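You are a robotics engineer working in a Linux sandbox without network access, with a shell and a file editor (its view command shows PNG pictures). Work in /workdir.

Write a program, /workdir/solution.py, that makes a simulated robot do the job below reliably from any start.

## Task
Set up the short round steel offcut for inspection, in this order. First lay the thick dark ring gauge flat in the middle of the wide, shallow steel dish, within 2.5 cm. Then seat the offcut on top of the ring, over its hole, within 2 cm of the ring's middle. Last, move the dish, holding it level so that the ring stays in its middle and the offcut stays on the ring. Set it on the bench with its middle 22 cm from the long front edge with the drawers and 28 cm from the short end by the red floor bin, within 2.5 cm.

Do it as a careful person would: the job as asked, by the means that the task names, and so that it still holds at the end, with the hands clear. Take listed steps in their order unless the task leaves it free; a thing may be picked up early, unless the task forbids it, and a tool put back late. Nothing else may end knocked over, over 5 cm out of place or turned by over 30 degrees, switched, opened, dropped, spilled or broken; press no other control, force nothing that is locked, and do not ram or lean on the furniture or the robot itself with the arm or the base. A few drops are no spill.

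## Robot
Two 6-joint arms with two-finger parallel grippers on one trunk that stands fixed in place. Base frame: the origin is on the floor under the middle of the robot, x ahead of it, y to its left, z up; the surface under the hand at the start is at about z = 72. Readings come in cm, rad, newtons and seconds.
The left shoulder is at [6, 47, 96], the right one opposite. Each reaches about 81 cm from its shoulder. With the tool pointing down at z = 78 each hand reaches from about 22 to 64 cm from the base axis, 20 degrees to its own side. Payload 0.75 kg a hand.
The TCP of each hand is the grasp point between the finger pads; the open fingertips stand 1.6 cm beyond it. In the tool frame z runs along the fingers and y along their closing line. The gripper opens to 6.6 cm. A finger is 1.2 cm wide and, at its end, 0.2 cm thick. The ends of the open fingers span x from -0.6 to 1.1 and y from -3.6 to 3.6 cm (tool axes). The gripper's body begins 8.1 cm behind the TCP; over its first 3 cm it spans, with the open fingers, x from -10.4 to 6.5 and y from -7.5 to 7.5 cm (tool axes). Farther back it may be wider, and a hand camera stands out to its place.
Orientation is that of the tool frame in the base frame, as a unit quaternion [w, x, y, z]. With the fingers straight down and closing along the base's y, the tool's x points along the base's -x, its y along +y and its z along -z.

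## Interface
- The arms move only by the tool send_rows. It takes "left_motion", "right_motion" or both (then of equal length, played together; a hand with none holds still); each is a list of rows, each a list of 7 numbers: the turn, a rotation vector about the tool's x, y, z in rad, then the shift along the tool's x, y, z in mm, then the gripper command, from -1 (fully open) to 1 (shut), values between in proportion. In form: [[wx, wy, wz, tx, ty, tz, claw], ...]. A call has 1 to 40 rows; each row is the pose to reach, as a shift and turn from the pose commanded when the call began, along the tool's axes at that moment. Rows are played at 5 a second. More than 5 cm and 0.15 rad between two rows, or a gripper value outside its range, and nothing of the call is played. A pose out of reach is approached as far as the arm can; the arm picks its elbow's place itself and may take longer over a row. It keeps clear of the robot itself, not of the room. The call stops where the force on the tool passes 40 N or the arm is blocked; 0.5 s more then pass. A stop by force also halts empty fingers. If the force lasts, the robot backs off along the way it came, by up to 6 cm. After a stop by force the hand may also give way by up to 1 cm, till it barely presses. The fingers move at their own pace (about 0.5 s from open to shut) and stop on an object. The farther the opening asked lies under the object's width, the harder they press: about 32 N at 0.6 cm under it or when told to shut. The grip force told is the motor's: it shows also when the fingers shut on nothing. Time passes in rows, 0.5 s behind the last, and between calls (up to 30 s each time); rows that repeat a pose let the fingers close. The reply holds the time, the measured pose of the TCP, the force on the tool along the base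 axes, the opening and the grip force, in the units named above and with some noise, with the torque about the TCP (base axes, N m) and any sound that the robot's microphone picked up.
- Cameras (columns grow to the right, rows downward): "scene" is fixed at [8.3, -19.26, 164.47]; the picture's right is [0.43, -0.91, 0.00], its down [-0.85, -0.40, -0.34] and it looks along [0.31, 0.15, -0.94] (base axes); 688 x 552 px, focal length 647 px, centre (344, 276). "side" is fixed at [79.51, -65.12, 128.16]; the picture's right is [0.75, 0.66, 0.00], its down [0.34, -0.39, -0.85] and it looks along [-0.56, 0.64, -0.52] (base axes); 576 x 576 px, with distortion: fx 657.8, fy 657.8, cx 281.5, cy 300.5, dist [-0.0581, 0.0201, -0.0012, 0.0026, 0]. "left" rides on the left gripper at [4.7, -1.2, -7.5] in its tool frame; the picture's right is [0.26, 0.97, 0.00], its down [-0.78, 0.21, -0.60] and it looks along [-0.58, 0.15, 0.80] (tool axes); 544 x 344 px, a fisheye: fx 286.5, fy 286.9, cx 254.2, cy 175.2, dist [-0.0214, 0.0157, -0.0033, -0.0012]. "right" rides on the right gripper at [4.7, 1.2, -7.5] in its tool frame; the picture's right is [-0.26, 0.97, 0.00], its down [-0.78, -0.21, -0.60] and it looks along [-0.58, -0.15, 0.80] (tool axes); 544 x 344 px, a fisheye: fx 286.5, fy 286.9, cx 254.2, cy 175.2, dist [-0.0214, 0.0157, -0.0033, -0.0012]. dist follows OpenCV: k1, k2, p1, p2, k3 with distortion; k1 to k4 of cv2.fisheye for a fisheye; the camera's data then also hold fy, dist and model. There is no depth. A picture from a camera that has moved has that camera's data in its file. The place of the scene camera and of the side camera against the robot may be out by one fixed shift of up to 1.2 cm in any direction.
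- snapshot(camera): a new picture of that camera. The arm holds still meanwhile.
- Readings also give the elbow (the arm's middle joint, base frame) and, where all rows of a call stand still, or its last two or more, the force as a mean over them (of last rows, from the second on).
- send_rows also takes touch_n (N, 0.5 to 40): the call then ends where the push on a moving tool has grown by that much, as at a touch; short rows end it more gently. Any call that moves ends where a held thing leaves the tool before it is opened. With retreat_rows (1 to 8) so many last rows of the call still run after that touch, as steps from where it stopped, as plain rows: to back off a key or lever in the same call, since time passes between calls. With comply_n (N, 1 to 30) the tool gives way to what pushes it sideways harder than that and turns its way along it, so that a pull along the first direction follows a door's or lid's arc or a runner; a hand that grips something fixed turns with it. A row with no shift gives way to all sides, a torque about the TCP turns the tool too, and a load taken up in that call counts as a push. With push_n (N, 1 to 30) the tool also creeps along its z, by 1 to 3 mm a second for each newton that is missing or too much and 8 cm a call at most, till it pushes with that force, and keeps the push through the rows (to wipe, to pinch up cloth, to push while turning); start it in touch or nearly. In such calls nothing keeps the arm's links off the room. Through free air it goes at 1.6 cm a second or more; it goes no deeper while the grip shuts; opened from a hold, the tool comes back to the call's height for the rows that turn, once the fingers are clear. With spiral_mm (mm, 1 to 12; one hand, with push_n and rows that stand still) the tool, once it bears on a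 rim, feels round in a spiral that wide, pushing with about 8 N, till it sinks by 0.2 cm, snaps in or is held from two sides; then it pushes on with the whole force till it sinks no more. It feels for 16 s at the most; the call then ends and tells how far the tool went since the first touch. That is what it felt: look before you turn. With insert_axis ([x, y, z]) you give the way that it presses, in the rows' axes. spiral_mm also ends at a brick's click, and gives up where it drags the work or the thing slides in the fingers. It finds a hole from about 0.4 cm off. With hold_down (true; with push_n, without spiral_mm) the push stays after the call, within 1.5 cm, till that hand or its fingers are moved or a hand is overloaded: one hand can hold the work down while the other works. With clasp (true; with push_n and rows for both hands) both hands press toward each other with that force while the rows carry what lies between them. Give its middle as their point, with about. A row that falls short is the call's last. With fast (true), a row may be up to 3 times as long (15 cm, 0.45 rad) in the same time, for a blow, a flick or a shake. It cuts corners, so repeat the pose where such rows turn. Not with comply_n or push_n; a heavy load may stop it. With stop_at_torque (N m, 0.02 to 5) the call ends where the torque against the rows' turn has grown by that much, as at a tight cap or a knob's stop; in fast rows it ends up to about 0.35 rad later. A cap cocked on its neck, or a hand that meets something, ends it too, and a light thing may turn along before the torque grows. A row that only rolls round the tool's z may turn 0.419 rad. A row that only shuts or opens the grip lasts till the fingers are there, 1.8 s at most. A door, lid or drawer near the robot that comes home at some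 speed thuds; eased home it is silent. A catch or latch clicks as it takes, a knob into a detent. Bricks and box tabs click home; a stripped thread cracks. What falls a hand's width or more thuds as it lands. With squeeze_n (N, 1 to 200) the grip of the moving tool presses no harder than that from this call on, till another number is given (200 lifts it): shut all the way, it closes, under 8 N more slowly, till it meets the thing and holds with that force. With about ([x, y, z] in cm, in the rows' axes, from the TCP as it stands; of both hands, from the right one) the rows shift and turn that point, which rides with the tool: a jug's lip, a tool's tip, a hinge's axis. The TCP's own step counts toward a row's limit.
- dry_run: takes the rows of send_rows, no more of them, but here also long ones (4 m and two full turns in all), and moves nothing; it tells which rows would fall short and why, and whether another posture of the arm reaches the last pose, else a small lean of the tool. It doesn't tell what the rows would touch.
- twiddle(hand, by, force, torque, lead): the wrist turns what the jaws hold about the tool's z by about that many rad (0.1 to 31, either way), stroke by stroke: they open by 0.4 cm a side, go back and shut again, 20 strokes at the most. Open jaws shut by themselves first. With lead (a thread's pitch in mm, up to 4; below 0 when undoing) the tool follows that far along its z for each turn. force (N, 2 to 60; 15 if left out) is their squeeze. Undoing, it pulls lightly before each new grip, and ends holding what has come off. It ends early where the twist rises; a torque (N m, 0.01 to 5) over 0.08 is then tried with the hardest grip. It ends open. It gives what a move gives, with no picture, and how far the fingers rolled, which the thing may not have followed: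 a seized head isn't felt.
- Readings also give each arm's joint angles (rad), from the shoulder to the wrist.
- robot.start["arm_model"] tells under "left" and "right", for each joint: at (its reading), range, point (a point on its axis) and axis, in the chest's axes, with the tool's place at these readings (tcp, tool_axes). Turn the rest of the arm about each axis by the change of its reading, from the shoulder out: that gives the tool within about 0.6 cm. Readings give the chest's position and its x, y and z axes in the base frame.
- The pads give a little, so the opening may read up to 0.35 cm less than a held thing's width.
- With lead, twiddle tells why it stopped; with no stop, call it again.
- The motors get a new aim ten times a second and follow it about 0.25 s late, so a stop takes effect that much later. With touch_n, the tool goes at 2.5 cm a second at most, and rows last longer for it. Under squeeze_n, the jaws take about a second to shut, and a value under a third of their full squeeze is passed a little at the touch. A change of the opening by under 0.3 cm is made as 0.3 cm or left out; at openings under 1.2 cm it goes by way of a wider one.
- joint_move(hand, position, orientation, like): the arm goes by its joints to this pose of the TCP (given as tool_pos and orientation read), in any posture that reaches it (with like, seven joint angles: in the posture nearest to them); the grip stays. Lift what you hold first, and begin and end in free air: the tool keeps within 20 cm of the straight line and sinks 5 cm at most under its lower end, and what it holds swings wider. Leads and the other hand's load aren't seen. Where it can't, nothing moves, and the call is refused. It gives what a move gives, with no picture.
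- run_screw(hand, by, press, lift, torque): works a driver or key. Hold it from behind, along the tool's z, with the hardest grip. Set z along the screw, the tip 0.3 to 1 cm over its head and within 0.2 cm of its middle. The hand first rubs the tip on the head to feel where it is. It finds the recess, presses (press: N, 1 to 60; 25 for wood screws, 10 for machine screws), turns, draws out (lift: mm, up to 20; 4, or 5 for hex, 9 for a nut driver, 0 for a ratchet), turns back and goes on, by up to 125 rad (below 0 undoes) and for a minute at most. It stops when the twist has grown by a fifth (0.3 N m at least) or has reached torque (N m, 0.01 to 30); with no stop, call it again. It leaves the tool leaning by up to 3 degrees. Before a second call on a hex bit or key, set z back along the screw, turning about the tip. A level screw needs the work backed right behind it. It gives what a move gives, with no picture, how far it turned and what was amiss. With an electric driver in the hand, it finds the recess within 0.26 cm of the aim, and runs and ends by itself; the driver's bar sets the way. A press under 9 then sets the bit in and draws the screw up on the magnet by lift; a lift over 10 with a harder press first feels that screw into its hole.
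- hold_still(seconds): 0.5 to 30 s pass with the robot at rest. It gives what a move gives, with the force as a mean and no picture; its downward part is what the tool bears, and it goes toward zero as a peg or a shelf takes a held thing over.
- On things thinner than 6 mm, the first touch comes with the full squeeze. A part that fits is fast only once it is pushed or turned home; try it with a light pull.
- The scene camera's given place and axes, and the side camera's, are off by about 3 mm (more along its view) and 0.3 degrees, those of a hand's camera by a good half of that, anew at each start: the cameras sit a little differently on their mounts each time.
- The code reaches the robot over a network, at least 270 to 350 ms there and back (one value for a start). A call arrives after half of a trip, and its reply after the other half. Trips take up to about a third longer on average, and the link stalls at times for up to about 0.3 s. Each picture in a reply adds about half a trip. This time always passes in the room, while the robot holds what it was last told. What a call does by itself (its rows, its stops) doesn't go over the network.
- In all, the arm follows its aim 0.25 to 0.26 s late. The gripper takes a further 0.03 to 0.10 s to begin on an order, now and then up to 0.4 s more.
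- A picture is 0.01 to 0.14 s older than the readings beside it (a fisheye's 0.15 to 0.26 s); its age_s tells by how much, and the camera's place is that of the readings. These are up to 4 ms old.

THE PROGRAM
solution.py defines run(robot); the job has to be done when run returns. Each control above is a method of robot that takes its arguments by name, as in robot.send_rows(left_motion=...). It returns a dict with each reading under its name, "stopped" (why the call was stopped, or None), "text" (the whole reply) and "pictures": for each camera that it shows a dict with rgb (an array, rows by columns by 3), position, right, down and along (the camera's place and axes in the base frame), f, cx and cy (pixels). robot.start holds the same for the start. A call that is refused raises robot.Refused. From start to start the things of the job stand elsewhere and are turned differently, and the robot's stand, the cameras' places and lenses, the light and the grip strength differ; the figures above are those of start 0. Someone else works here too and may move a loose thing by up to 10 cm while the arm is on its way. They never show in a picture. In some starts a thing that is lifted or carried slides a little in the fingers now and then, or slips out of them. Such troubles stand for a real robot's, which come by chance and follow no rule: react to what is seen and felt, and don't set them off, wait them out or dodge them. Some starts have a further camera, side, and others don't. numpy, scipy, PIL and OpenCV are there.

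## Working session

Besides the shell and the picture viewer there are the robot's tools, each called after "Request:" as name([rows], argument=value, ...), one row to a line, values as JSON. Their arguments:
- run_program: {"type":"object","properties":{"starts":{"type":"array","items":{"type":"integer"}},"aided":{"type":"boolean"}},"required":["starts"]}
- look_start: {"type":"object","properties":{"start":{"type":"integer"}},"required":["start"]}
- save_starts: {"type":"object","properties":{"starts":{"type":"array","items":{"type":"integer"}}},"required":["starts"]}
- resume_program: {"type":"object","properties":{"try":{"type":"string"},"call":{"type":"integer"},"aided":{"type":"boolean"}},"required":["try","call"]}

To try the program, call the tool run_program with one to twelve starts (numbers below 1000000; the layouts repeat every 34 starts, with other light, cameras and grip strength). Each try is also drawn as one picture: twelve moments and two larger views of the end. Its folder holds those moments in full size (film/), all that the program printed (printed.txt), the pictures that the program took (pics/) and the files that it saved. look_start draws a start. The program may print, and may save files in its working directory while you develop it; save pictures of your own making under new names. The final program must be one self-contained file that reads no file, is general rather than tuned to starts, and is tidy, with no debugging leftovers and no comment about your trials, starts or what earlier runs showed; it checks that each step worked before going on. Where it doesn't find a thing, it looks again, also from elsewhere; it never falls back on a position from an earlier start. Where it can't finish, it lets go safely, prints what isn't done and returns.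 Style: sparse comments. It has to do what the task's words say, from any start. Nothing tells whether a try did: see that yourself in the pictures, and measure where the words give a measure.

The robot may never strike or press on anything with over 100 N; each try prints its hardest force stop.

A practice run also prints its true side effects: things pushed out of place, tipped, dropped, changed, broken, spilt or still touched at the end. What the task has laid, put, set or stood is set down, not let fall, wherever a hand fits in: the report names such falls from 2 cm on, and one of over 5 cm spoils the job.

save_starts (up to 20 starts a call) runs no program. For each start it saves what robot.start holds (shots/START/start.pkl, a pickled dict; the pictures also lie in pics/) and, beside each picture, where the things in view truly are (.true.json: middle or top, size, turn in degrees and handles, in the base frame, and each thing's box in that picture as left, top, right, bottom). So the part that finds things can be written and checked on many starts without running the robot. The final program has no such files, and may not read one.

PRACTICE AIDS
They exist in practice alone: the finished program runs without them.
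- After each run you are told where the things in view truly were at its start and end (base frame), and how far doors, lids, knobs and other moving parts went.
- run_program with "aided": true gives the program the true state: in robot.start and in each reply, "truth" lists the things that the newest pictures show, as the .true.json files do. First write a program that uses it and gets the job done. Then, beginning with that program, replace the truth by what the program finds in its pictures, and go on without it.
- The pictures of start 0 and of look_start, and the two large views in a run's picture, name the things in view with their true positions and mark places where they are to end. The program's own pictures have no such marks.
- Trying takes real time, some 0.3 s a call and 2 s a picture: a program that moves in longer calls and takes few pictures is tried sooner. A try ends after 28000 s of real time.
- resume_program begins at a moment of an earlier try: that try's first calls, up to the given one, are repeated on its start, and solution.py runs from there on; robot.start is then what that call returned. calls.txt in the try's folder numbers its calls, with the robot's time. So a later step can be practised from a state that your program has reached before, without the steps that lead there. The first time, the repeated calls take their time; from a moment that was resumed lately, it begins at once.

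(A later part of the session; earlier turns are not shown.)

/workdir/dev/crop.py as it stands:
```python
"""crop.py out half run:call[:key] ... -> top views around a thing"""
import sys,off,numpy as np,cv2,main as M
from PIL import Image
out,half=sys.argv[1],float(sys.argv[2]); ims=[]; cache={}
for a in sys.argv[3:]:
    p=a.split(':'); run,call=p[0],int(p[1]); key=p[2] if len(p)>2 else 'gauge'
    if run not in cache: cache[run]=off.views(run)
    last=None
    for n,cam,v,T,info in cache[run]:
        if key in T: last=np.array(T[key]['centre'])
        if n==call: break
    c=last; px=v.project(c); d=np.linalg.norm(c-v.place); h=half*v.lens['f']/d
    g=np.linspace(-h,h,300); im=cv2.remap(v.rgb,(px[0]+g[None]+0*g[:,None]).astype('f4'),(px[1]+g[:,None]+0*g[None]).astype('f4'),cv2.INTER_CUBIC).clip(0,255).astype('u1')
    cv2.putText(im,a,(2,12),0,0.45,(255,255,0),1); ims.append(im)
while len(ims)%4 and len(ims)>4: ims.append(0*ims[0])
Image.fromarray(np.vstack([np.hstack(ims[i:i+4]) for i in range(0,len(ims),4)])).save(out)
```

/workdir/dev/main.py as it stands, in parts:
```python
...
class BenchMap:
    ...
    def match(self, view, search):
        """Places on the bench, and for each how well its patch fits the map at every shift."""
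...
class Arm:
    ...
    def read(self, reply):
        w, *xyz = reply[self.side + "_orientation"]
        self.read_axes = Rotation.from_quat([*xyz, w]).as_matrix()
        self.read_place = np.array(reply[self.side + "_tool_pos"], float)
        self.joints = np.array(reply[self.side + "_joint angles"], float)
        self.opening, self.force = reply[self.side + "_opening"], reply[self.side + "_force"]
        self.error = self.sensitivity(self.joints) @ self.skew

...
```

Request:
run_program(starts=[50,52,82,210,80,71,46,17], aided=true)

```text
start 50: the program ran to its end; ended at 284 s after 143 calls; force stops 0; side effects: none; picture: runs/031_start50/film.png
truly, at the start (base frame, cm): thread ring gauge middle [24.5, -12.4, 73.2], turned -177.0 degrees; steel parts dish middle [40.0, -38.2, 74.1], turned -36.0 degrees; steel offcut middle [29.3, -5.1, 72.7], turned 84.0 degrees; steel bench top top [54.0, -65.0, 72.0], turned 180.0 degrees; outfeed switch middle [66.6, -39.0, 79.7], turned to 0.0 degrees (shut 0.0, open 60.0); green start button middle [66.6, -46.0, 79.1], slid to -0.0 (shut 0.0, open 0.4); infeed switch middle [66.6, -32.0, 79.7], turned to 0.0 degrees (shut 0.0, open 60.0); black stop button middle [66.6, -52.5, 79.1], slid to -0.0 (shut 0.0, open 0.4); bolt middle [46.9, -7.0, 72.9], turned 180.0 degrees; blue reset button middle [66.6, -59.0, 79.1], slid to -0.0 (shut 0.0, open 0.4); work lamp switch middle [76.5, -39.0, 79.7], turned to 60.0 degrees (shut 0.0, open 60.0); red emergency stop middle [68.0, -66.3, 80.9], slid to 0.0 (shut 0.0, open 0.6); white jog dies button middle [76.5, -46.0, 79.1], slid to -0.0 (shut 0.0, open 0.4); coolant pump switch middle [76.5, -32.0, 79.7], turned to 60.0 degrees (shut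 0.0, open 60.0); grey jog pusher button middle [76.5, -52.5, 79.1], slid to -0.0 (shut 0.0, open 0.4)
truly, at the end (base frame, cm): thread ring gauge middle [42.1, 6.1, 74.6], turned -170.0 degrees; steel parts dish middle [41.3, 6.1, 74.1], turned -40.0 degrees; steel offcut middle [41.6, 5.2, 76.5], turned 33.0 degrees; steel bench top top [54.0, -65.0, 72.0], turned 180.0 degrees; green start button middle [66.6, -46.0, 79.1], slid to -0.0 (shut 0.0, open 0.4); outfeed switch middle [66.6, -39.0, 79.7], turned to 0.0 degrees (shut 0.0, open 60.0)
truly, parts that move: outfeed switch turns from 0 (shut) to 60 (open) degrees: 0 at the start, 0 to 0 on the way, 0 at the end; green start button slides from 0 (shut) to 4 (open) mm: -0 at the start, -0 to -0 on the way, -0 at the end; infeed switch turns from 0 (shut) to 60 (open) degrees: 0 at the start, 0 to 0 on the way, 0 at the end; black stop button slides from 0 (shut) to 4 (open) mm: -0 at the start, -0 to -0 on the way, -0 at the end; blue reset button slides from 0 (shut) to 4 (open) mm: -0 at the start, -0 to -0 on the way, -0 at the end; work lamp switch turns from 0 (shut) to 60 (open) degrees: 60 at the start, 60 to 60 on the way, 60 at the end; red emergency stop slides from 0 (shut) to 6 (open) mm: 0 at the start, 0 to 0 on the way, 0 at the end; white jog dies button slides from 0 (shut) to 4 (open) mm: -0 at the start, -0 to -0 on the way, -0 at the end
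mis-lay 354 3.3
set up {'gauge': ([42.9, -37.7, 74.6], 0), 'dish': ([40.0, -38.2, 74.1], 0), 'offcut': ([42.5, -38.6, 76.5], 0)}
course [[41.0, -38.0], [41.0, -27.0], [35.0, -16.0], [36.0, -5.0], [42.0, 6.0]] [0 0 0 0 0]
Done.
RESULT ring 0.8 offcut 1.0 tilt 0 goal 0.9 most dish tilt 3

start 52: the program ran to its end; ended at 300 s after 154 calls; force stops 0; side effects: none; picture: runs/031_start52/film.png
truly, at the start (base frame, cm): thread ring gauge middle [33.6, -13.2, 73.2], turned 101.0 degrees; steel parts dish middle [47.5, -47.3, 74.1], turned -104.0 degrees; steel offcut middle [37.8, -23.0, 72.7], turned 61.0 degrees; steel bench top top [49.0, -60.0, 72.0], turned -180.0 degrees; green start button middle [61.6, -41.0, 79.1], slid to -0.0 (shut 0.0, open 0.4); bolt middle [49.0, -21.0, 72.9], turned 180.0 degrees; outfeed switch middle [61.6, -34.0, 79.7], turned to 0.0 degrees (shut 0.0, open 60.0); black stop button middle [61.6, -47.5, 79.1], slid to -0.0 (shut 0.0, open 0.4); blue reset button middle [61.6, -54.0, 79.1], slid to -0.0 (shut 0.0, open 0.4); infeed switch middle [61.6, -27.0, 79.7], turned to 0.0 degrees (shut 0.0, open 60.0); red emergency stop middle [63.0, -61.3, 80.9], slid to 0.0 (shut 0.0, open 0.6)
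truly, at the end (base frame, cm): thread ring gauge middle [37.3, 11.7, 74.6], turned 39.0 degrees; steel parts dish middle [36.9, 12.1, 74.1], turned -107.0 degrees; steel offcut middle [36.7, 11.0, 76.5], turned 12.0 degrees; steel bench top top [49.0, -60.0, 72.0], turned -180.0 degrees; red emergency stop middle [63.0, -61.3, 80.9], slid to 0.0 (shut 0.0, open 0.6); blue reset button middle [61.6, -54.0, 79.1], slid to -0.0 (shut 0.0, open 0.4); black stop button middle [61.6, -47.5, 79.1], slid to -0.0 (shut 0.0, open 0.4); green start button middle [61.6, -41.0, 79.1], slid to -0.0 (shut 0.0, open 0.4); yellow zero button middle [71.5, -54.0, 79.1], slid to -0.0 (shut 0.0, open 0.4); outfeed switch middle [61.6, -34.0, 79.7], turned to 0.0 degrees (shut 0.0, open 60.0); grey jog pusher button middle [71.5, -47.5, 79.1], slid to -0.0 (shut 0.0, open 0.4); white jog dies button middle [71.5, -41.0, 79.1], slid to -0.0 (shut 0.0, open 0.4); gauge jaw middle [73.0, -76.0, 76.1], slid to 0.0 (shut 0.0, open 10.0); infeed switch middle [61.6, -27.0, 79.7], turned to 0.0 degrees (shut 0.0, open 60.0)
truly, parts that move: green start button slides from 0 (shut) to 4 (open) mm: -0 at the start, -0 to -0 on the way, -0 at the end; outfeed switch turns from 0 (shut) to 60 (open) degrees: 0 at the start, 0 to 0 on the way, 0 at the end; black stop button slides from 0 (shut) to 4 (open) mm: -0 at the start, -0 to -0 on the way, -0 at the end; blue reset button slides from 0 (shut) to 4 (open) mm: -0 at the start, -0 to -0 on the way, -0 at the end; infeed switch turns from 0 (shut) to 60 (open) degrees: 0 at the start, 0 to 0 on the way, 0 at the end; red emergency stop slides from 0 (shut) to 6 (open) mm: 0 at the start, 0 to 0 on the way, 0 at the end; yellow zero button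 slides from 0 (shut) to 4 (open) mm: -0 at the start, -0 to -0 on the way, -0 at the end; grey jog pusher button slides from 0 (shut) to 4 (open) mm: -0 at the start, -0 to -0 on the way, -0 at the end
mis-lay 182 2.9
set up {'gauge': ([45.1, -47.6, 74.6], 0), 'dish': ([47.5, -47.3, 74.1], 0), 'offcut': ([44.7, -48.4, 76.5], 0)}
course [[46.0, -47.0], [40.0, -38.0], [37.0, -28.0], [35.0, -19.0], [35.0, -8.0], [37.0, 2.0], [35.0, 12.0]] [0 0 0 0 0 0 0]
Done.
RESULT ring 0.6 offcut 0.9 tilt 0 goal 0.9 most dish tilt 6

start 82: the program ran to its end; ended at 339 s after 173 calls; force stops 0; side effects: none; picture: runs/031_start82/film.png
truly, at the start (base frame, cm): thread ring gauge middle [28.9, -9.6, 73.2], turned -55.0 degrees; steel parts dish middle [33.5, -35.0, 74.1], turned 86.0 degrees; steel offcut middle [23.4, 0.0, 72.7], turned 105.0 degrees; bolt middle [45.0, -2.0, 72.9], turned 180.0 degrees; left bench drawer middle [37.5, -10.0, 60.3], slid to 0.0 (shut 0.0, open 38.0); outfeed switch middle [66.6, -34.0, 79.7], turned to 0.0 degrees (shut 0.0, open 60.0); infeed switch middle [66.6, -27.0, 79.7], turned to 0.0 degrees (shut 0.0, open 60.0); green start button middle [66.6, -41.0, 79.1], slid to -0.0 (shut 0.0, open 0.4); black stop button middle [66.6, -47.5, 79.1], slid to -0.0 (shut 0.0, open 0.4); blue reset button middle [66.6, -54.0, 79.1], slid to -0.0 (shut 0.0, open 0.4)
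truly, at the end (base frame, cm): thread ring gauge middle [40.8, 12.1, 74.6], turned 28.0 degrees; steel parts dish middle [40.7, 12.2, 74.1], turned 76.0 degrees; steel offcut middle [41.3, 11.7, 76.5], turned 175.0 degrees
truly, parts that move: left bench drawer slides from 0 (shut) to 380 (open) mm: 0 at the start, 0 to 0 on the way, 0 at the end; outfeed switch turns from 0 (shut) to 60 (open) degrees: 0 at the start, 0 to 0 on the way, 0 at the end; infeed switch turns from 0 (shut) to 60 (open) degrees: 0 at the start, 0 to 0 on the way, 0 at the end; green start button slides from 0 (shut) to 4 (open) mm: -0 at the start, -0 to -0 on the way, -0 at the end; black stop button slides from 0 (shut) to 4 (open) mm: -0 at the start, -0 to -0 on the way, -0 at the end; blue reset button slides from 0 (shut) to 4 (open) mm: -0 at the start, -0 to -0 on the way, -0 at the end; yellow zero button slides from 0 (shut) to 4 (open) mm: -0 at the start, -0 to -0 on the way, -0 at the end; work lamp switch turns from 0 (shut) to 60 (open) degrees: 60 at the start, 60 to 60 on the way, 60 at the end
mis-lay 320 2.9
Setback: the ring is not where it was.
set up {'gauge': ([36.2, -36.9, 74.6], 0), 'dish': ([33.7, -35.0, 74.1], 0), 'offcut': ([36.2, -37.5, 76.5], 0)}
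course [[35.0, -36.0], [34.0, -25.0], [33.0, -14.0], [33.0, -3.0], [32.0, 8.0]] [0 0 0 0 0]
course [[32.0, 8.0], [42.0, 11.0]] [0 0]
Done.
RESULT ring 0.1 offcut 0.6 tilt 0 goal 0.4 most dish tilt 2

start 210: the program ran to its end; ended at 283 s after 146 calls; force stops 0; side effects: none; picture: runs/031_start210/film.png
truly, at the start (base frame, cm): thread ring gauge middle [39.5, -12.9, 73.2], turned -61.0 degrees; steel parts dish middle [48.6, -36.9, 74.1], turned -36.0 degrees; steel offcut middle [36.5, -6.3, 72.7], turned 165.0 degrees; steel bench top top [54.0, -60.0, 72.0], turned 180.0 degrees; outfeed switch middle [66.6, -34.0, 79.7], turned to 0.0 degrees (shut 0.0, open 60.0); green start button middle [66.6, -41.0, 79.1], slid to -0.0 (shut 0.0, open 0.4); infeed switch middle [66.6, -27.0, 79.7], turned to 0.0 degrees (shut 0.0, open 60.0); black stop button middle [66.6, -47.5, 79.1], slid to -0.0 (shut 0.0, open 0.4); blue reset button middle [66.6, -54.0, 79.1], slid to -0.0 (shut 0.0, open 0.4); work lamp switch middle [76.5, -34.0, 79.7], turned to 60.0 degrees (shut 0.0, open 60.0); white jog dies button middle [76.5, -41.0, 79.1], slid to -0.0 (shut 0.0, open 0.4); red emergency stop middle [68.0, -61.3, 80.9], slid to 0.0 (shut 0.0, open 0.6); coolant pump switch middle [76.5, -27.0, 79.7], turned to 60.0 degrees (shut 0.0, open 60.0); grey jog pusher button middle [76.5, -47.5, 79.1], slid to -0.0 (shut 0.0, open 0.4); bolt middle [54.0, -4.9, 72.9], turned 180.0 degrees; yellow zero button middle [76.5, -54.0, 79.1], slid to -0.0 (shut 0.0, open 0.4)
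truly, at the end (base frame, cm): thread ring gauge middle [41.3, 11.9, 74.6], turned -69.0 degrees; steel parts dish middle [41.5, 12.0, 74.1], turned -30.0 degrees; steel offcut middle [40.8, 10.5, 76.5], turned 167.0 degrees; steel bench top top [54.0, -60.0, 72.0], turned 180.0 degrees; black stop button middle [66.6, -47.5, 79.1], slid to -0.0 (shut 0.0, open 0.4); green start button middle [66.6, -41.0, 79.1], slid to -0.0 (shut 0.0, open 0.4); outfeed switch middle [66.6, -34.0, 79.7], turned to 0.0 degrees (shut 0.0, open 60.0)
truly, parts that move: outfeed switch turns from 0 (shut) to 60 (open) degrees: 0 at the start, 0 to 0 on the way, 0 at the end; green start button slides from 0 (shut) to 4 (open) mm: -0 at the start, -0 to -0 on the way, -0 at the end; infeed switch turns from 0 (shut) to 60 (open) degrees: 0 at the start, 0 to 0 on the way, 0 at the end; black stop button slides from 0 (shut) to 4 (open) mm: -0 at the start, -0 to -0 on the way, -0 at the end; blue reset button slides from 0 (shut) to 4 (open) mm: -0 at the start, -0 to -0 on the way, -0 at the end; work lamp switch turns from 0 (shut) to 60 (open) degrees: 60 at the start, 60 to 60 on the way, 60 at the end; white jog dies button slides from 0 (shut) to 4 (open) mm: -0 at the start, -0 to -0 on the way, -0 at the end; red emergency stop slides from 0 (shut) to 6 (open) mm: 0 at the start, 0 to 0 on the way, 0 at the end
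mis-lay 161 3.3
set up {'gauge': ([45.5, -35.6, 74.6], 0), 'dish': ([48.6, -36.7, 74.1], 0), 'offcut': ([44.9, -36.4, 76.5], 0)}
course [[48.0, -37.0], [46.0, -27.0], [43.0, -18.0], [42.0, -8.0], [40.0, 2.0], [41.0, 12.0]] [0 0 0 0 0 0]
Done.
RESULT ring 0.2 offcut 1.5 tilt 0 goal 0.5 most dish tilt 3

start 80: the program ran to its end; ended at 310 s after 138 calls; force stops 0; side effects: ring gauge doesn't lie flat; picture: runs/031_start80/film.png
truly, at the start (base frame, cm): thread ring gauge middle [35.2, -30.2, 73.2], turned -90.0 degrees; steel parts dish middle [42.8, -44.7, 74.1], turned -61.0 degrees; steel offcut middle [40.2, -24.7, 72.7], turned 23.0 degrees; steel bench top top [49.0, -65.0, 72.0], turned 180.0 degrees; outfeed switch middle [61.6, -39.0, 79.7], turned to 0.0 degrees (shut 0.0, open 60.0); green start button middle [61.6, -46.0, 79.1], slid to -0.0 (shut 0.0, open 0.4); infeed switch middle [61.6, -32.0, 79.7], turned to 0.0 degrees (shut 0.0, open 60.0); black stop button middle [61.6, -52.5, 79.1], slid to -0.0 (shut 0.0, open 0.4); bolt middle [49.0, -22.2, 72.9], turned 180.0 degrees; blue reset button middle [61.6, -59.0, 79.1], slid to -0.0 (shut 0.0, open 0.4); work lamp switch middle [71.5, -39.0, 79.7], turned to 60.0 degrees (shut 0.0, open 60.0); white jog dies button middle [71.5, -46.0, 79.1], slid to -0.0 (shut 0.0, open 0.4); red emergency stop middle [63.0, -66.3, 80.9], slid to 0.0 (shut 0.0, open 0.6); coolant pump switch middle [71.5, -32.0, 79.7], turned to 60.0 degrees (shut 0.0, open 60.0); grey jog pusher button middle [71.5, -52.5, 79.1], slid to -0.0 (shut 0.0, open 0.4); yellow zero button middle [71.5, -59.0, 79.1], slid to -0.0 (shut 0.0, open 0.4)
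truly, at the end (base frame, cm): thread ring gauge middle [41.4, -42.9, 75.9], turned -172.0 degrees; steel parts dish middle [42.8, -44.7, 74.1], turned -61.0 degrees; steel offcut middle [40.2, -24.7, 72.7], turned 23.0 degrees; steel bench top top [49.0, -65.0, 72.0], turned 180.0 degrees; blue reset button middle [61.6, -59.0, 79.1], slid to -0.0 (shut 0.0, open 0.4); red emergency stop middle [63.0, -66.3, 80.9], slid to 0.0 (shut 0.0, open 0.6); black stop button middle [61.6, -52.5, 79.1], slid to -0.0 (shut 0.0, open 0.4); green start button middle [61.6, -46.0, 79.1], slid to -0.0 (shut 0.0, open 0.4); outfeed switch middle [61.6, -39.0, 79.7], turned to 0.0 degrees (shut 0.0, open 60.0); yellow zero button middle [71.5, -59.0, 79.1], slid to -0.0 (shut 0.0, open 0.4); infeed switch middle [61.6, -32.0, 79.7], turned to 0.0 degrees (shut 0.0, open 60.0); white jog dies button middle [71.5, -46.0, 79.1], slid to -0.0 (shut 0.0, open 0.4); work lamp switch middle [71.5, -39.0, 79.7], turned to 60.0 degrees (shut 0.0, open 60.0)
truly, parts that move: outfeed switch turns from 0 (shut) to 60 (open) degrees: 0 at the start, 0 to 0 on the way, 0 at the end; green start button slides from 0 (shut) to 4 (open) mm: -0 at the start, -0 to -0 on the way, -0 at the end; infeed switch turns from 0 (shut) to 60 (open) degrees: 0 at the start, 0 to 0 on the way, 0 at the end; black stop button slides from 0 (shut) to 4 (open) mm: -0 at the start, -0 to -0 on the way, -0 at the end; blue reset button slides from 0 (shut) to 4 (open) mm: -0 at the start, -0 to -0 on the way, -0 at the end; work lamp switch turns from 0 (shut) to 60 (open) degrees: 60 at the start, 60 to 60 on the way, 60 at the end; white jog dies button slides from 0 (shut) to 4 (open) mm: -0 at the start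, -0 to -0 on the way, -0 at the end; red emergency stop slides from 0 (shut) to 6 (open) mm: 0 at the start, 0 to 0 on the way, 0 at the end
mis-lay 271 3.3
Setback: the right arm stopped in row 11 (right hand): the held thing left the tool; the commanded pose is now the measured one.
Setback: the ring can't be found.
Setback: the ring can't be found.
Setback: the ring can't be found.
Not done: lay the ring in the middle of the dish; seat the offcut on the ring; move the dish to its place.
RESULT ring 2.3 offcut 18.2 tilt 0 goal 52.1 most dish tilt 0

start 71: the program ran to its end; ended at 441 s after 213 calls; force stops 0; side effects: none; picture: runs/031_start71/film.png
truly, at the start (base frame, cm): thread ring gauge middle [49.4, -12.6, 73.2], turned -176.0 degrees; steel parts dish middle [31.3, -28.2, 74.1], turned -89.0 degrees; steel offcut middle [31.8, -2.1, 72.7], turned 62.0 degrees; bolt middle [52.3, -2.0, 72.9], turned 180.0 degrees; green start button middle [71.6, -41.0, 79.1], slid to -0.0 (shut 0.0, open 0.4); outfeed switch middle [71.6, -34.0, 79.7], turned to 0.0 degrees (shut 0.0, open 60.0); black stop button middle [71.6, -47.5, 79.1], slid to -0.0 (shut 0.0, open 0.4); infeed switch middle [71.6, -27.0, 79.7], turned to 0.0 degrees (shut 0.0, open 60.0); blue reset button middle [71.6, -54.0, 79.1], slid to -0.0 (shut 0.0, open 0.4); red emergency stop middle [73.0, -61.3, 80.9], slid to 0.0 (shut 0.0, open 0.6); white jog dies button middle [81.5, -41.0, 79.1], slid to -0.0 (shut 0.0, open 0.4); left bench drawer middle [42.5, -10.0, 60.3], slid to 0.0 (shut 0.0, open 38.0); work lamp switch middle [81.5, -34.0, 79.7], turned to 60.0 degrees (shut 0.0, open 60.0); grey jog pusher button middle [81.5, -47.5, 79.1], slid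 to -0.0 (shut 0.0, open 0.4)
truly, at the end (base frame, cm): thread ring gauge middle [39.1, -17.7, 73.2], turned 176.0 degrees; steel parts dish middle [31.3, -28.2, 74.1], turned -89.0 degrees; steel offcut middle [31.8, -2.1, 72.7], turned 62.0 degrees; steel bench top top [59.0, -60.0, 72.0], turned -180.0 degrees; red emergency stop middle [73.0, -61.3, 80.9], slid to 0.0 (shut 0.0, open 0.6); blue reset button middle [71.6, -54.0, 79.1], slid to -0.0 (shut 0.0, open 0.4); black stop button middle [71.6, -47.5, 79.1], slid to -0.0 (shut 0.0, open 0.4)
truly, parts that move: green start button slides from 0 (shut) to 4 (open) mm: -0 at the start, -0 to -0 on the way, -0 at the end; outfeed switch turns from 0 (shut) to 60 (open) degrees: 0 at the start, 0 to 0 on the way, 0 at the end; black stop button slides from 0 (shut) to 4 (open) mm: -0 at the start, -0 to -0 on the way, -0 at the end; infeed switch turns from 0 (shut) to 60 (open) degrees: 0 at the start, 0 to 0 on the way, 0 at the end; blue reset button slides from 0 (shut) to 4 (open) mm: -0 at the start, -0 to -0 on the way, -0 at the end; red emergency stop slides from 0 (shut) to 6 (open) mm: 0 at the start, 0 to 0 on the way, 0 at the end; white jog dies button slides from 0 (shut) to 4 (open) mm: -0 at the start, -0 to -0 on the way, -0 at the end; left bench drawer slides from 0 (shut) to 380 (open) mm: 0 at the start, 0 to 0 on the way, 0 at the end
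mis-lay 23 3.4
Setback: the ring is not where it was.
Setback: the dish is not where it was.
Setback: the dish is not where it was.
Setback: the right arm stopped in row 7 (right hand): the held thing left the tool; the commanded pose is now the measured one.
Setback: the right arm stopped in row 9 (right hand): the held thing left the tool; the commanded pose is now the measured one.
Setback: the dish is not where it was.
Setback: the dish is not where it was.
Setback: the right arm stopped in row 7 (right hand): the held thing left the tool; the commanded pose is now the measured one.
Not done: lay the ring in the middle of the dish; seat the offcut on the ring; move the dish to its place.
RESULT ring 13.1 offcut 17.2 tilt 0 goal 42.8 most dish tilt 0

start 46: the program ran to its end; ended at 280 s after 147 calls; force stops 0; side effects: none; picture: runs/031_start46/film.png
truly, at the start (base frame, cm): thread ring gauge middle [35.2, -30.2, 73.2], turned -90.0 degrees; steel parts dish middle [42.8, -44.7, 74.1], turned -61.0 degrees; steel offcut middle [40.2, -24.7, 72.7], turned 23.0 degrees; steel bench top top [49.0, -65.0, 72.0], turned -180.0 degrees; bolt middle [49.0, -22.2, 72.9], turned 180.0 degrees; outfeed switch middle [61.6, -39.0, 79.7], turned to 0.0 degrees (shut 0.0, open 60.0); infeed switch middle [61.6, -32.0, 79.7], turned to 0.0 degrees (shut 0.0, open 60.0); green start button middle [61.6, -46.0, 79.1], slid to -0.0 (shut 0.0, open 0.4); black stop button middle [61.6, -52.5, 79.1], slid to -0.0 (shut 0.0, open 0.4); bronze drive nut middle [65.0, -7.0, 74.0], turned -160.0 degrees; blue reset button middle [61.6, -59.0, 79.1], slid to -0.0 (shut 0.0, open 0.4); bronze drive nut middle [66.0, 2.0, 74.0], turned -140.0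 degrees; bronze drive nut middle [66.0, -15.0, 74.0], turned 180.0 degrees
truly, at the end (base frame, cm): thread ring gauge middle [37.7, 7.7, 74.6], turned -170.0 degrees; steel parts dish middle [37.7, 7.5, 74.1], turned -67.0 degrees; steel offcut middle [36.9, 7.4, 76.5], turned -58.0 degrees; steel bench top top [49.0, -65.0, 72.0], turned -180.0 degrees; blue reset button middle [61.6, -59.0, 79.1], slid to -0.0 (shut 0.0, open 0.4); red emergency stop middle [63.0, -66.3, 80.9], slid to 0.0 (shut 0.0, open 0.6); black stop button middle [61.6, -52.5, 79.1], slid to -0.0 (shut 0.0, open 0.4); green start button middle [61.6, -46.0, 79.1], slid to -0.0 (shut 0.0, open 0.4); outfeed switch middle [61.6, -39.0, 79.7], turned to 0.0 degrees (shut 0.0, open 60.0); yellow zero button middle [71.5, -59.0, 79.1], slid to -0.0 (shut 0.0, open 0.4); infeed switch middle [61.6, -32.0, 79.7], turned to 0.0 degrees (shut 0.0, open 60.0)
truly, parts that move: outfeed switch turns from 0 (shut) to 60 (open) degrees: 0 at the start, 0 to 0 on the way, 0 at the end; infeed switch turns from 0 (shut) to 60 (open) degrees: 0 at the start, 0 to 0 on the way, 0 at the end; green start button slides from 0 (shut) to 4 (open) mm: -0 at the start, -0 to -0 on the way, -0 at the end; black stop button slides from 0 (shut) to 4 (open) mm: -0 at the start, -0 to -0 on the way, -0 at the end; blue reset button slides from 0 (shut) to 4 (open) mm: -0 at the start, -0 to -0 on the way, -0 at the end; red emergency stop slides from 0 (shut) to 6 (open) mm: 0 at the start, 0 to 0 on the way, 0 at the end; yellow zero button slides from 0 (shut) to 4 (open) mm: -0 at the start, -0 to -0 on the way, -0 at the end; grey jog pusher button slides from 0 (shut) to 4 (open) mm: -0 at the start,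 -0 to -0 on the way, -0 at the end
mis-lay 226 2.8
set up {'gauge': ([41.4, -46.8, 74.6], 0), 'dish': ([42.8, -44.7, 74.1], 0), 'offcut': ([41.2, -47.7, 76.5], 0)}
course [[43.0, -44.0], [38.0, -34.0], [37.0, -24.0], [35.0, -13.0], [38.0, -2.0], [37.0, 8.0]] [0 0 0 0 0 0]
Done.
RESULT ring 0.2 offcut 0.9 tilt 0 goal 1.8 most dish tilt 4

start 17: the program ran to its end; ended at 288 s after 144 calls; force stops 0; side effects: none; picture: runs/031_start17/film.png
truly, at the start (base frame, cm): thread ring gauge middle [44.5, -8.3, 73.2], turned -12.0 degrees; steel parts dish middle [56.2, -25.1, 74.1], turned 103.0 degrees; steel offcut middle [29.7, -12.7, 72.7], turned -42.0 degrees; steel bench top top [59.0, -65.0, 72.0], turned 180.0 degrees; infeed switch middle [71.6, -32.0, 79.7], turned to 0.0 degrees (shut 0.0, open 60.0); outfeed switch middle [71.6, -39.0, 79.7], turned to 0.0 degrees (shut 0.0, open 60.0); green start button middle [71.6, -46.0, 79.1], slid to -0.0 (shut 0.0, open 0.4); black stop button middle [71.6, -52.5, 79.1], slid to -0.0 (shut 0.0, open 0.4); bolt middle [59.0, 2.3, 72.9], turned 180.0 degrees; left bench drawer middle [42.5, -15.0, 60.3], slid to 0.0 (shut 0.0, open 38.0); blue reset button middle [71.6, -59.0, 79.1], slid to -0.0 (shut 0.0, open 0.4); coolant pump switch middle [81.5, -32.0, 79.7], turned to 60.0 degrees (shut 0.0, open 60.0); work lamp switch middle [81.5, -39.0, 79.7], turned to 60.0 degrees (shut 0.0, open 60.0); white jog dies button middle [81.5, -46.0, 79.1], slid to -0.0 (shut 0.0, open 0.4); bronze drive nut middle [76.0, -15.0, 74.0], turned 180.0 degrees
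truly, at the end (base frame, cm): thread ring gauge middle [48.1, 7.0, 74.6], turned 68.0 degrees; steel parts dish middle [47.1, 6.5, 74.1], turned 110.0 degrees; steel offcut middle [48.3, 6.5, 76.5], turned 55.0 degrees; steel bench top top [59.0, -65.0, 72.0], turned 180.0 degrees; blue reset button middle [71.6, -59.0, 79.1], slid to -0.0 (shut 0.0, open 0.4); red emergency stop middle [73.0, -66.3, 80.9], slid to 0.0 (shut 0.0, open 0.6); black stop button middle [71.6, -52.5, 79.1], slid to -0.0 (shut 0.0, open 0.4); green start button middle [71.6, -46.0, 79.1], slid to -0.0 (shut 0.0, open 0.4); outfeed switch middle [71.6, -39.0, 79.7], turned to 0.0 degrees (shut 0.0, open 60.0)
truly, parts that move: infeed switch turns from 0 (shut) to 60 (open) degrees: 0 at the start, 0 to 0 on the way, 0 at the end; outfeed switch turns from 0 (shut) to 60 (open) degrees: 0 at the start, 0 to 0 on the way, 0 at the end; green start button slides from 0 (shut) to 4 (open) mm: -0 at the start, -0 to -0 on the way, -0 at the end; black stop button slides from 0 (shut) to 4 (open) mm: -0 at the start, -0 to -0 on the way, -0 at the end; left bench drawer slides from 0 (shut) to 380 (open) mm: 0 at the start, 0 to 0 on the way, 0 at the end; blue reset button slides from 0 (shut) to 4 (open) mm: -0 at the start, -0 to -0 on the way, -0 at the end; coolant pump switch turns from 0 (shut) to 60 (open) degrees: 60 at the start, 60 to 60 on the way, 60 at the end; work lamp switch turns from 0 (shut) to 60 (open) degrees: 60 at the start, 60 to 60 on the way, 60 at the end
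mis-lay 274 2.9
set up {'gauge': ([56.6, -28.1, 74.6], 0), 'dish': ([56.2, -25.5, 74.1], 0), 'offcut': ([56.1, -28.3, 76.5], 0)}
course [[55.0, -25.0], [52.0, -14.0], [47.0, -4.0], [45.0, 8.0]] [0 0 0 0]
Done.
RESULT ring 1.1 offcut 0.5 tilt 0 goal 1.2 most dish tilt 4
```

```bash
cd /workdir; grep -v "reg \|news" runs/031_start80/dbg.txt | sed -n '/gripped ring/,/can.t be found/p' | cut -c1-190 | head -40; echo ======; grep -v "reg \|news" runs/031_start71/dbg.txt | grep "Setback\|route\|survey\|find dish\|gripped\|!!" | cut -c1-170
```

```text
  gripped ring 5.22
  go right [ 34.6 -30.8  75. ] [30. -0. -0.] miss [-0.42 -0.35 -0.41] [-0.1 -0.7 -0.2]
  go right [ 34.6 -30.8  75. ] [30. -0. -0.] miss [0.02 0.18 0.05] [ 0.  -0.2  0.4]
  [28 right] {'gauge': ([35.3, -30.1, 76.3], 0)}
    find ring [ 34.6 -30.7  75.1] -> [ 34.64 -30.68] 0.47 [ 34.09 -30.69] 0.24
  slid [ 0.   -0.03 -0.  ] 5.22
  go right [ 35.6 -33.   75. ] [26. -1.  0.] miss [-0.03 -0.03 -0.04] [ 0.4  0.3 -0.2]
  go right [ 35.6 -33.   76.9] [23. -0.  0.] miss [ 0.09 -0.04 -0.03] [0.  0.1 0. ]
  !! call 31 stopped in row 11 (right hand): the held thing left the tool; the commanded pose is now the measured one ['stopped in row 11 (right hand): the held thing left the tool; the comm
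  go right [ 40.3 -43.4  81. ] [7. 1. 1.] miss [-0.16  0.02 -0.25] [ 0.1 -0.7  0. ]
  [34 right] {'gauge': ([41.4, -42.9, 75.9], 90)}
Setback: the right arm stopped in row 11 (right hand): the held thing left the tool; the commanded pose is now the measured one.
  go right [ 40.2 -43.6  87. ] [ 7. -0.  1.] miss [ 0.   -0.11 -0.04] [ 0.2  0.2 -0. ]
  go right [ 36. -61.  96.] [-25.   0.   0.] miss [-0.19  0.12 -0.07] [-0.   0.1  0.4]
  [37 scene] 
    find dish [ 41.  -17.5  72. ] -> [ 42.22 -45.26] 0.77
    find ring [ 41.  -17.5  72. ] -> [34.72 18.28] 0.31 [ 42.47 -43.37] 0.27
    find ring [ 42.2 -45.3  73.4] -> [ 41.16 -43.47] 0.43 [ 40.08 -42.61] 0.42
    find offcut [ 41.  -17.5  72. ] -> [ 39.67 -25.35] 0.94 [50.9  16.18] 0.35
    find offcut [ 42.2 -45.3  73.4] -> [ 42.6 -46.4] 0.24 [ 39.52 -43.89] 0.17
  go right [ 34.1 -31.2  89.5] [ 29. -11.   0.] miss [ 0.36 -0.19  0.05] [ 0.1 -0.2 -0.9]
  [39 right] 
    find ring [ 34.7 -30.9  72. ] -> [ 40.88 -42.06] 0.27 [ 39.22 -42.31] 0.27
    find ring [ 42.2 -45.3  73.4] -> [ 40.26 -41.19] 0.47 [ 40.84 -43.73] 0.46
  go right [ 41.5 -45.3  89.5] [  3. -11.   0.] miss [-0.2   0.16 -0.3 ] [-0.4 -0.6  0.8]
  [41 right] 
    find ring [ 42.2 -45.3  72. ] -> [ 39.04 -43.44] 0.27 [ 43.87 -42.47] 0.24
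    find ring [ 42.2 -45.3  73.4] -> [ 40.97 -42.92] 0.40 [ 40.22 -42.54] 0.30
  go right [ 33.5 -18.5  89.5] [ 46. -11.   0.] miss [-0.04 -0.29 -0.25] [ 0.5 -0.2 -1.2]
  [43 right] 
    find ring [ 34. -18.  72.] -> [24.83 -6.17] 0.16 [ 37.83 -24.27] 0.15
    find ring [ 42.2 -45.3  73.4] -> [ 41.18 -42.97] 0.32 [ 40.12 -41.57] 0.27
  go right [ 45.7 -22.   87.8] [32. 11.  0.] miss [-0.1  -0.07 -0.28] [-0.1 -0.7  0.5]
  [45 right] 
    find ring [ 52. -18.  72.] -> [ 56.05 -27.61] 0.24 [ 55.86 -26.38] 0.22
    find ring [ 42.2 -45.3  73.4] -> [ 44.5  -41.01] 0.24 [ 45.37 -41.52] 0.23
  go right [ 33.3 -34.3  89.5] [ 25. -11.   0.] miss [-0.04  0.08 -0.1 ] [ 0.1  0.5 -0. ]
  [47 right] 
    find ring [ 34. -34.  72.] -> [ 38.79 -42.77] 0.25 [ 37.58 -26.29] 0.23
    find ring [ 42.2 -45.3  73.4] -> [ 40.73 -43.41] 0.43 [ 39.92 -40.89] 0.43
======
    find dish [ 41.  -17.5  72. ] -> [ 32.63 -26.95] 0.95
 survey {'dish': [32.6, -26.9, 72.0], 'ring': [50.6, -11.4, 72.0], 'offcut': [33.0, -1.0, 72.0]}
route right ring [ 51. -11.  72.] [ 36. -26.  73.] [[30, 15, 0], [30, 15, 0]] 1.1
Setback: the ring is not where it was.
    find dish [ 41.  -17.5  72. ] -> [ 32.63 -26.99] 0.95
 survey {'dish': [32.6, -27.0, 72.0], 'ring': [43.1, -11.7, 72.0], 'offcut': [33.0, -1.0, 72.0]}
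route right ring [ 43. -12.  72.] [ 36. -26.  73.] [[45, 0, 0], [45, 0, 0]] 0.1
  gripped ring 5.03
    find dish [ 32.6 -27.   72. ] -> [ 32.35 -27.19] 0.64
    find dish [ 32.4 -27.2  72. ] -> [ 34.88 -29.39] 0.42
    find dish [ 32.4 -27.2  72. ] -> [ 32.14 -27.39] 0.19
Setback: the dish is not where it was.
    find dish [ 41.  -17.5  72. ] -> [ 32.63 -26.99] 0.94
 survey {'dish': [32.6, -27.0, 72.0], 'ring': [43.4, -11.4, 72.0], 'offcut': [33.0, -1.0, 72.0]}
route right ring [ 43. -11.  72.] [ 36. -26.  73.] [[60, 0, 0], [45, 0, 0]] 0.2
  gripped ring 5.25
    find dish [ 32.6 -27.   72. ] -> [ 31.87 -27.51] 0.68
    find dish [ 31.9 -27.5  72. ] -> [ 34.56 -29.58] 0.43
    find dish [ 31.9 -27.5  72. ] -> [ 32.62 -27.88] 0.11
Setback: the dish is not where it was.
    find dish [ 41.  -17.5  72. ] -> [ 32.63 -26.99] 0.95
 survey {'dish': [32.6, -27.0, 72.0], 'ring': [43.8, -11.4, 72.0], 'offcut': [33.0, -1.0, 72.0]}
route right ring [ 44. -11.  72.] [ 36. -26.  73.] [[15, 5, 0], [30, 5, 0]] 0.3
  gripped ring 5.07
  !! call 109 stopped in row 7 (right hand): the held thing left the tool; the commanded pose is now the measured one ['stopped in row 7 (right hand): the held thing left
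Setback: the right arm stopped in row 7 (right hand): the held thing left the tool; the commanded pose is now the measured one.
    find dish [ 41.  -17.5  72. ] -> [ 32.63 -26.94] 0.95
 survey {'dish': [32.6, -26.9, 72.0], 'ring': [41.4, -15.6, 72.0], 'offcut': [33.0, -1.0, 72.0]}
route right ring [ 41. -16.  72.] [ 36. -26.  73.] [[75, 0, 0], [45, 0, 0]] 0.3
  gripped ring 5.25
  !! call 124 stopped in row 9 (right hand): the held thing left the tool; the commanded pose is now the measured one ['stopped in row 9 (right hand): the held thing left
Setback: the right arm stopped in row 9 (right hand): the held thing left the tool; the commanded pose is now the measured one.
    find dish [ 41.  -17.5  72. ] -> [ 32.63 -26.94] 0.95
 survey {'dish': [32.6, -26.9, 72.0], 'ring': [41.0, -16.5, 72.0], 'offcut': [33.0, -1.0, 72.0]}
route right ring [ 41. -16.  72.] [ 36. -26.  73.] [[0, 0, 0], [30, 0, 0]] 0.4
  gripped ring 5.25
    find dish [ 32.6 -26.9  72. ] -> [ 32.59 -26.98] 0.82
    find dish [ 32.6 -27.   72. ] -> [ 32.17 -27.12] 0.55
    find dish [ 32.6 -27.   72. ] -> [ 32.17 -27.12] 0.55
    find dish [ 32.2 -27.1  72. ] -> [ 30.38 -27.64] 0.44
    find dish [ 32.2 -27.1  72. ] -> [ 32.05 -27.14] 0.29
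Setback: the dish is not where it was.
    find dish [ 41.  -17.5  72. ] -> [ 32.64 -26.93] 0.95
 survey {'dish': [32.6, -26.9, 72.0], 'ring': [40.9, -16.3, 72.0], 'offcut': [33.0, -1.0, 72.0]}
route right ring [ 41. -16.  72.] [ 36. -26.  73.] [[90, 0, 0], [45, 0, 0]] 0.4
  gripped ring 5.25
    find dish [ 32.6 -26.9  72. ] -> [ 31.96 -27.46] 0.67
    find dish [ 32.  -27.5  72. ] -> [ 34.65 -29.59] 0.41
    find dish [ 32.  -27.5  72. ] ->
Setback: the dish is not where it was.
    find dish [ 41.  -17.5  72. ] -> [ 32.64 -26.94] 0.95
 survey {'dish': [32.6, -26.9, 72.0], 'ring': [41.0, -16.1, 72.0], 'offcut': [33.0, -1.0, 72.0]}
route right ring [ 41. -16.  72.] [ 36. -26.  73.] [[105, 0, 0], [45, 0, 0]] 0.5
  gripped ring 5.11
  !! call 208 stopped in row 7 (right hand): the held thing left the tool; the commanded pose is now the measured one ['stopped in row 7 (right hand): the held thing left
Setback: the right arm stopped in row 7 (right hand): the held thing left the tool; the commanded pose is now the measured one.
```

View /workdir/runs/031_start80/film.png

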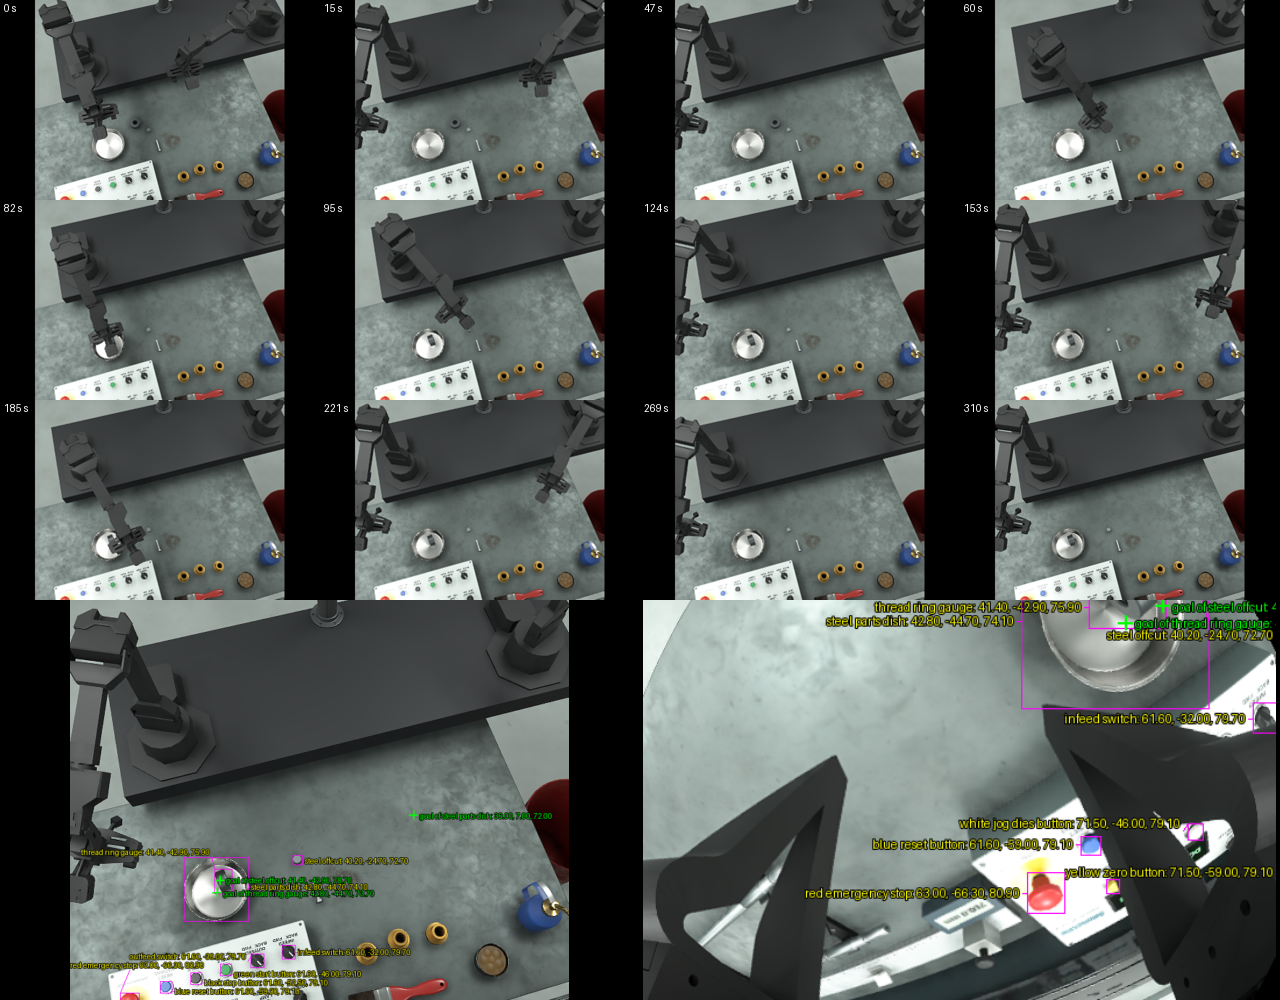

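```bash
cd /workdir/dev; cat > slipout.py <<'E'
import glob,re,ast,numpy as np
tries=0; grips={'ring':0,'offcut':0,'dish':0}
for f in sorted(glob.glob('/workdir/runs/*/dbg.txt')):
    run=f.split('/')[-2]
    if int(run[:3])<15: continue
    tries+=1; T={}; held=None; wait=None; z=None
    L=open(f).read().split('\n')
    for i,l in enumerate(L):
        if l.startswith('  gripped'): held=l.split()[1]; grips[held]=grips.get(held,0)+1; g0=dict(T)
        if l.startswith('  go '): z=[float(x) for x in re.findall(r'[-\d.]+',l.split(']')[0])]
        if l.startswith('  !! call') and 'left the tool' in l: wait=(held,z,l.split()[2],l.split()[6])
        m=re.match(r"  \[(\d+) (\w+)\] ?(\{.*\})?",l)
        if not m: continue
        if m[3]:
            try: T.update(ast.literal_eval(m[3]))
            except Exception: pass
        if wait and m[2]=='scene':
            k={'ring':'gauge'}.get(wait[0],wait[0])
            if k in T and k in g0:
                d=np.array(T['dish'][0][:2]); print(run,wait[0],'call',wait[2],'row',wait[3],'last z',wait[1][2],'start dist %.0f'%np.hypot(*(g0[k][0][:2]-d)),'-> dist %.1f'%np.hypot(*(T[k][0][:2]-d)),'z',T[k][0][2],'tilt',T[k][1])
            wait=None
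print(tries,grips)
E
python3 slipout.py; python3 crop.py c1.png 9 031_start80:34 031_start80:37 031_start80:39 031_start80:41 031_start80:43 031_start80:47 031_start80:49 031_start80:51
```

```text
Traceback (most recent call last):
  File "/workdir/dev/slipout.py", line 20, in <module>
    d=np.array(T['dish'][0][:2]); print(run,wait[0],'call',wait[2],'row',wait[3],'last z',wait[1][2],'start dist %.0f'%np.hypot(*(g0[k][0][:2]-d)),'-> dist %.1f'%np.hypot(*(T[k][0][:2]-d)),'z',T[k][0][2],'tilt',T[k][1])
               ~^^^^^^^^
KeyError: 'dish'
```

View /workdir/dev/c1.png

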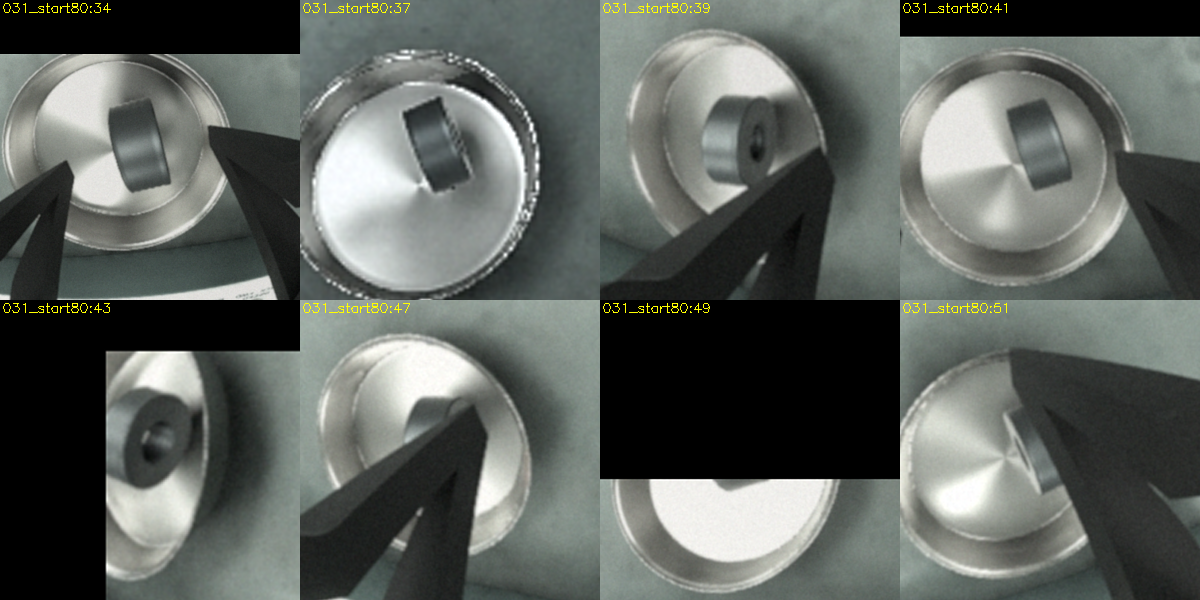

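```bash
cd /workdir/dev; sed -i "s/if k in T and k in g0:/if k in T and k in g0 and 'dish' in T:/" slipout.py; python3 slipout.py
```

```text
92 {'ring': 117, 'offcut': 110, 'dish': 109}
```

```bash
cd /workdir/dev; grep -h -c "left the tool" ../runs/*/dbg.txt | paste -sd+ | bc; grep -A6 "!! call.*left the tool" ../runs/030_start210/dbg.txt | cut -c1-120 | head -12; python3 - <<'E'
import re
l=open('/workdir/runs/030_start210/dbg.txt').readline(); print(l[:200])
E
grep -m3 "scene\]" ../runs/030_start210/dbg.txt
```

```text
  !! call 31 stopped in row 4 (right hand): the held thing left the tool; the commanded pose is now the measured one ['s
  go right [ 39.  -13.1  81. ] [59.  0. -0.] miss [-0.12 -0.18 -0.61] [-0.1 -0.9  0.2]
  [34 right] {'gauge': ([39.3, -13.2, 73.2], 0)}
    reg 157 83 [-0.5 -0.8 -0.6] [-0.57  0.03  0.25] 
    news [-0.1  0.1 -0.1] [-0.04  0.03 -0.01]
Setback: the right arm stopped in row 4 (right hand): the held thing left the tool; the commanded pose is now the measur
  go right [ 38.9 -13.2  87. ] [59. -1. -0.] miss [ 0.03 -0.08 -0.11] [ 0.   0.2 -0.1]
--
  !! call 51 stopped in row 7 (right hand): the held thing left the tool; the commanded pose is now the measured one ['s
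  go right [ 41.2 -20.2  81. ] [36.  6.  0.] miss [-0.22 -0.13 -0.5 ] [-0.2 -0.9  0.2]
  [54 right] {'gauge': ([40.5, -16.4, 73.2], 0)}
    reg 110 36 [-0.1 -0.8 -0.3] [-0.59 -0.03  0.21] 
  go left [36. 61. 96.] [25.  0.  0.] miss [-0.09 -0.44 -0.82] [-0.  -1.3 -1.5]

  [3 scene] 
  [16 scene] 
  [37 scene] bash: bc: command not found
```

```bash
cd /workdir/dev; cat > slipout.py <<'E'
import glob,re,numpy as np,off
for f in sorted(glob.glob('/workdir/runs/*/dbg.txt')):
    run=f.split('/')[-2]
    if int(run[:3])<15 or 'left the tool' not in open(f).read(): continue
    T={}; wait=None; n=0; last={}
    for name,kw,o in off.log(run):
        if name in('look','follow'): continue
        n+=name!='start'
        for t in o.get('truth',[]): T[t['name'].split()[-1]]=t
        if name=='send_rows':
            s=[k for k in kw if k.endswith('_motion')][0].split('_')[0]
            if o['stopped'] and 'left the tool' in o['stopped']:
                op=last[s]; k='gauge' if op>4 else 'offcut' if op>1.2 else 'dish'
                wait=(k,n,np.array(o[s+'_tool_pos']),o['stopped'].split()[3])
            last[s]=o[s+'_opening']
        if wait and name=='snapshot' and kw['camera']=='scene':
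            k,c,p,row=wait; d=np.array(T['dish']['centre'][:2]); t=T[k]
            print(run,k,'call',c,'row',row,'hand z %.1f dist %.1f'%(p[2],np.hypot(*(p[:2]-d))),'-> dist %.1f'%np.hypot(*(t['centre'][:2]-d)),'z',t['centre'][2],'tilt',t['tilt']); wait=None
E
python3 slipout.py
```

```text
015_start4 gauge call 26 row 5 hand z 77.8 dist 21.1 -> dist 21.1 z 73.2 tilt 0
016_start10 gauge call 39 row 8 hand z 77.5 dist 13.9 -> dist 17.0 z 73.2 tilt 0
017_start18 gauge call 27 row 8 hand z 76.8 dist 37.0 -> dist 36.9 z 73.2 tilt 0
017_start19 gauge call 34 row 8 hand z 76.4 dist 24.5 -> dist 24.1 z 73.2 tilt 0
022_start61 gauge call 54 row 8 hand z 76.0 dist 35.4 -> dist 35.3 z 73.2 tilt 0
025_start41 gauge call 22 row 6 hand z 79.3 dist 8.2 -> dist 10.5 z 73.2 tilt 0
025_start46 gauge call 14 row 8 hand z 76.8 dist 16.0 -> dist 16.3 z 73.2 tilt 0
027_start76 gauge call 29 row 7 hand z 77.9 dist 14.5 -> dist 17.4 z 73.2 tilt 0
030_start200 gauge call 43 row 11 hand z 77.6 dist 27.9 -> dist 31.6 z 73.2 tilt 0
030_start210 gauge call 31 row 4 hand z 77.3 dist 25.4 -> dist 25.5 z 73.2 tilt 0
030_start210 gauge call 51 row 7 hand z 77.4 dist 18.2 -> dist 22.0 z 73.2 tilt 0
030_start210 gauge call 70 row 10 hand z 77.3 dist 13.8 -> dist 15.7 z 73.2 tilt 0
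031_start71 gauge call 109 row 7 hand z 77.8 dist 14.2 -> dist 14.5 z 73.2 tilt 0
031_start71 gauge call 124 row 9 hand z 76.4 dist 13.8 -> dist 13.5 z 73.2 tilt 0
031_start80 gauge call 31 row 11 hand z 79.2 dist 2.6 -> dist 2.3 z 75.9 tilt 90
```

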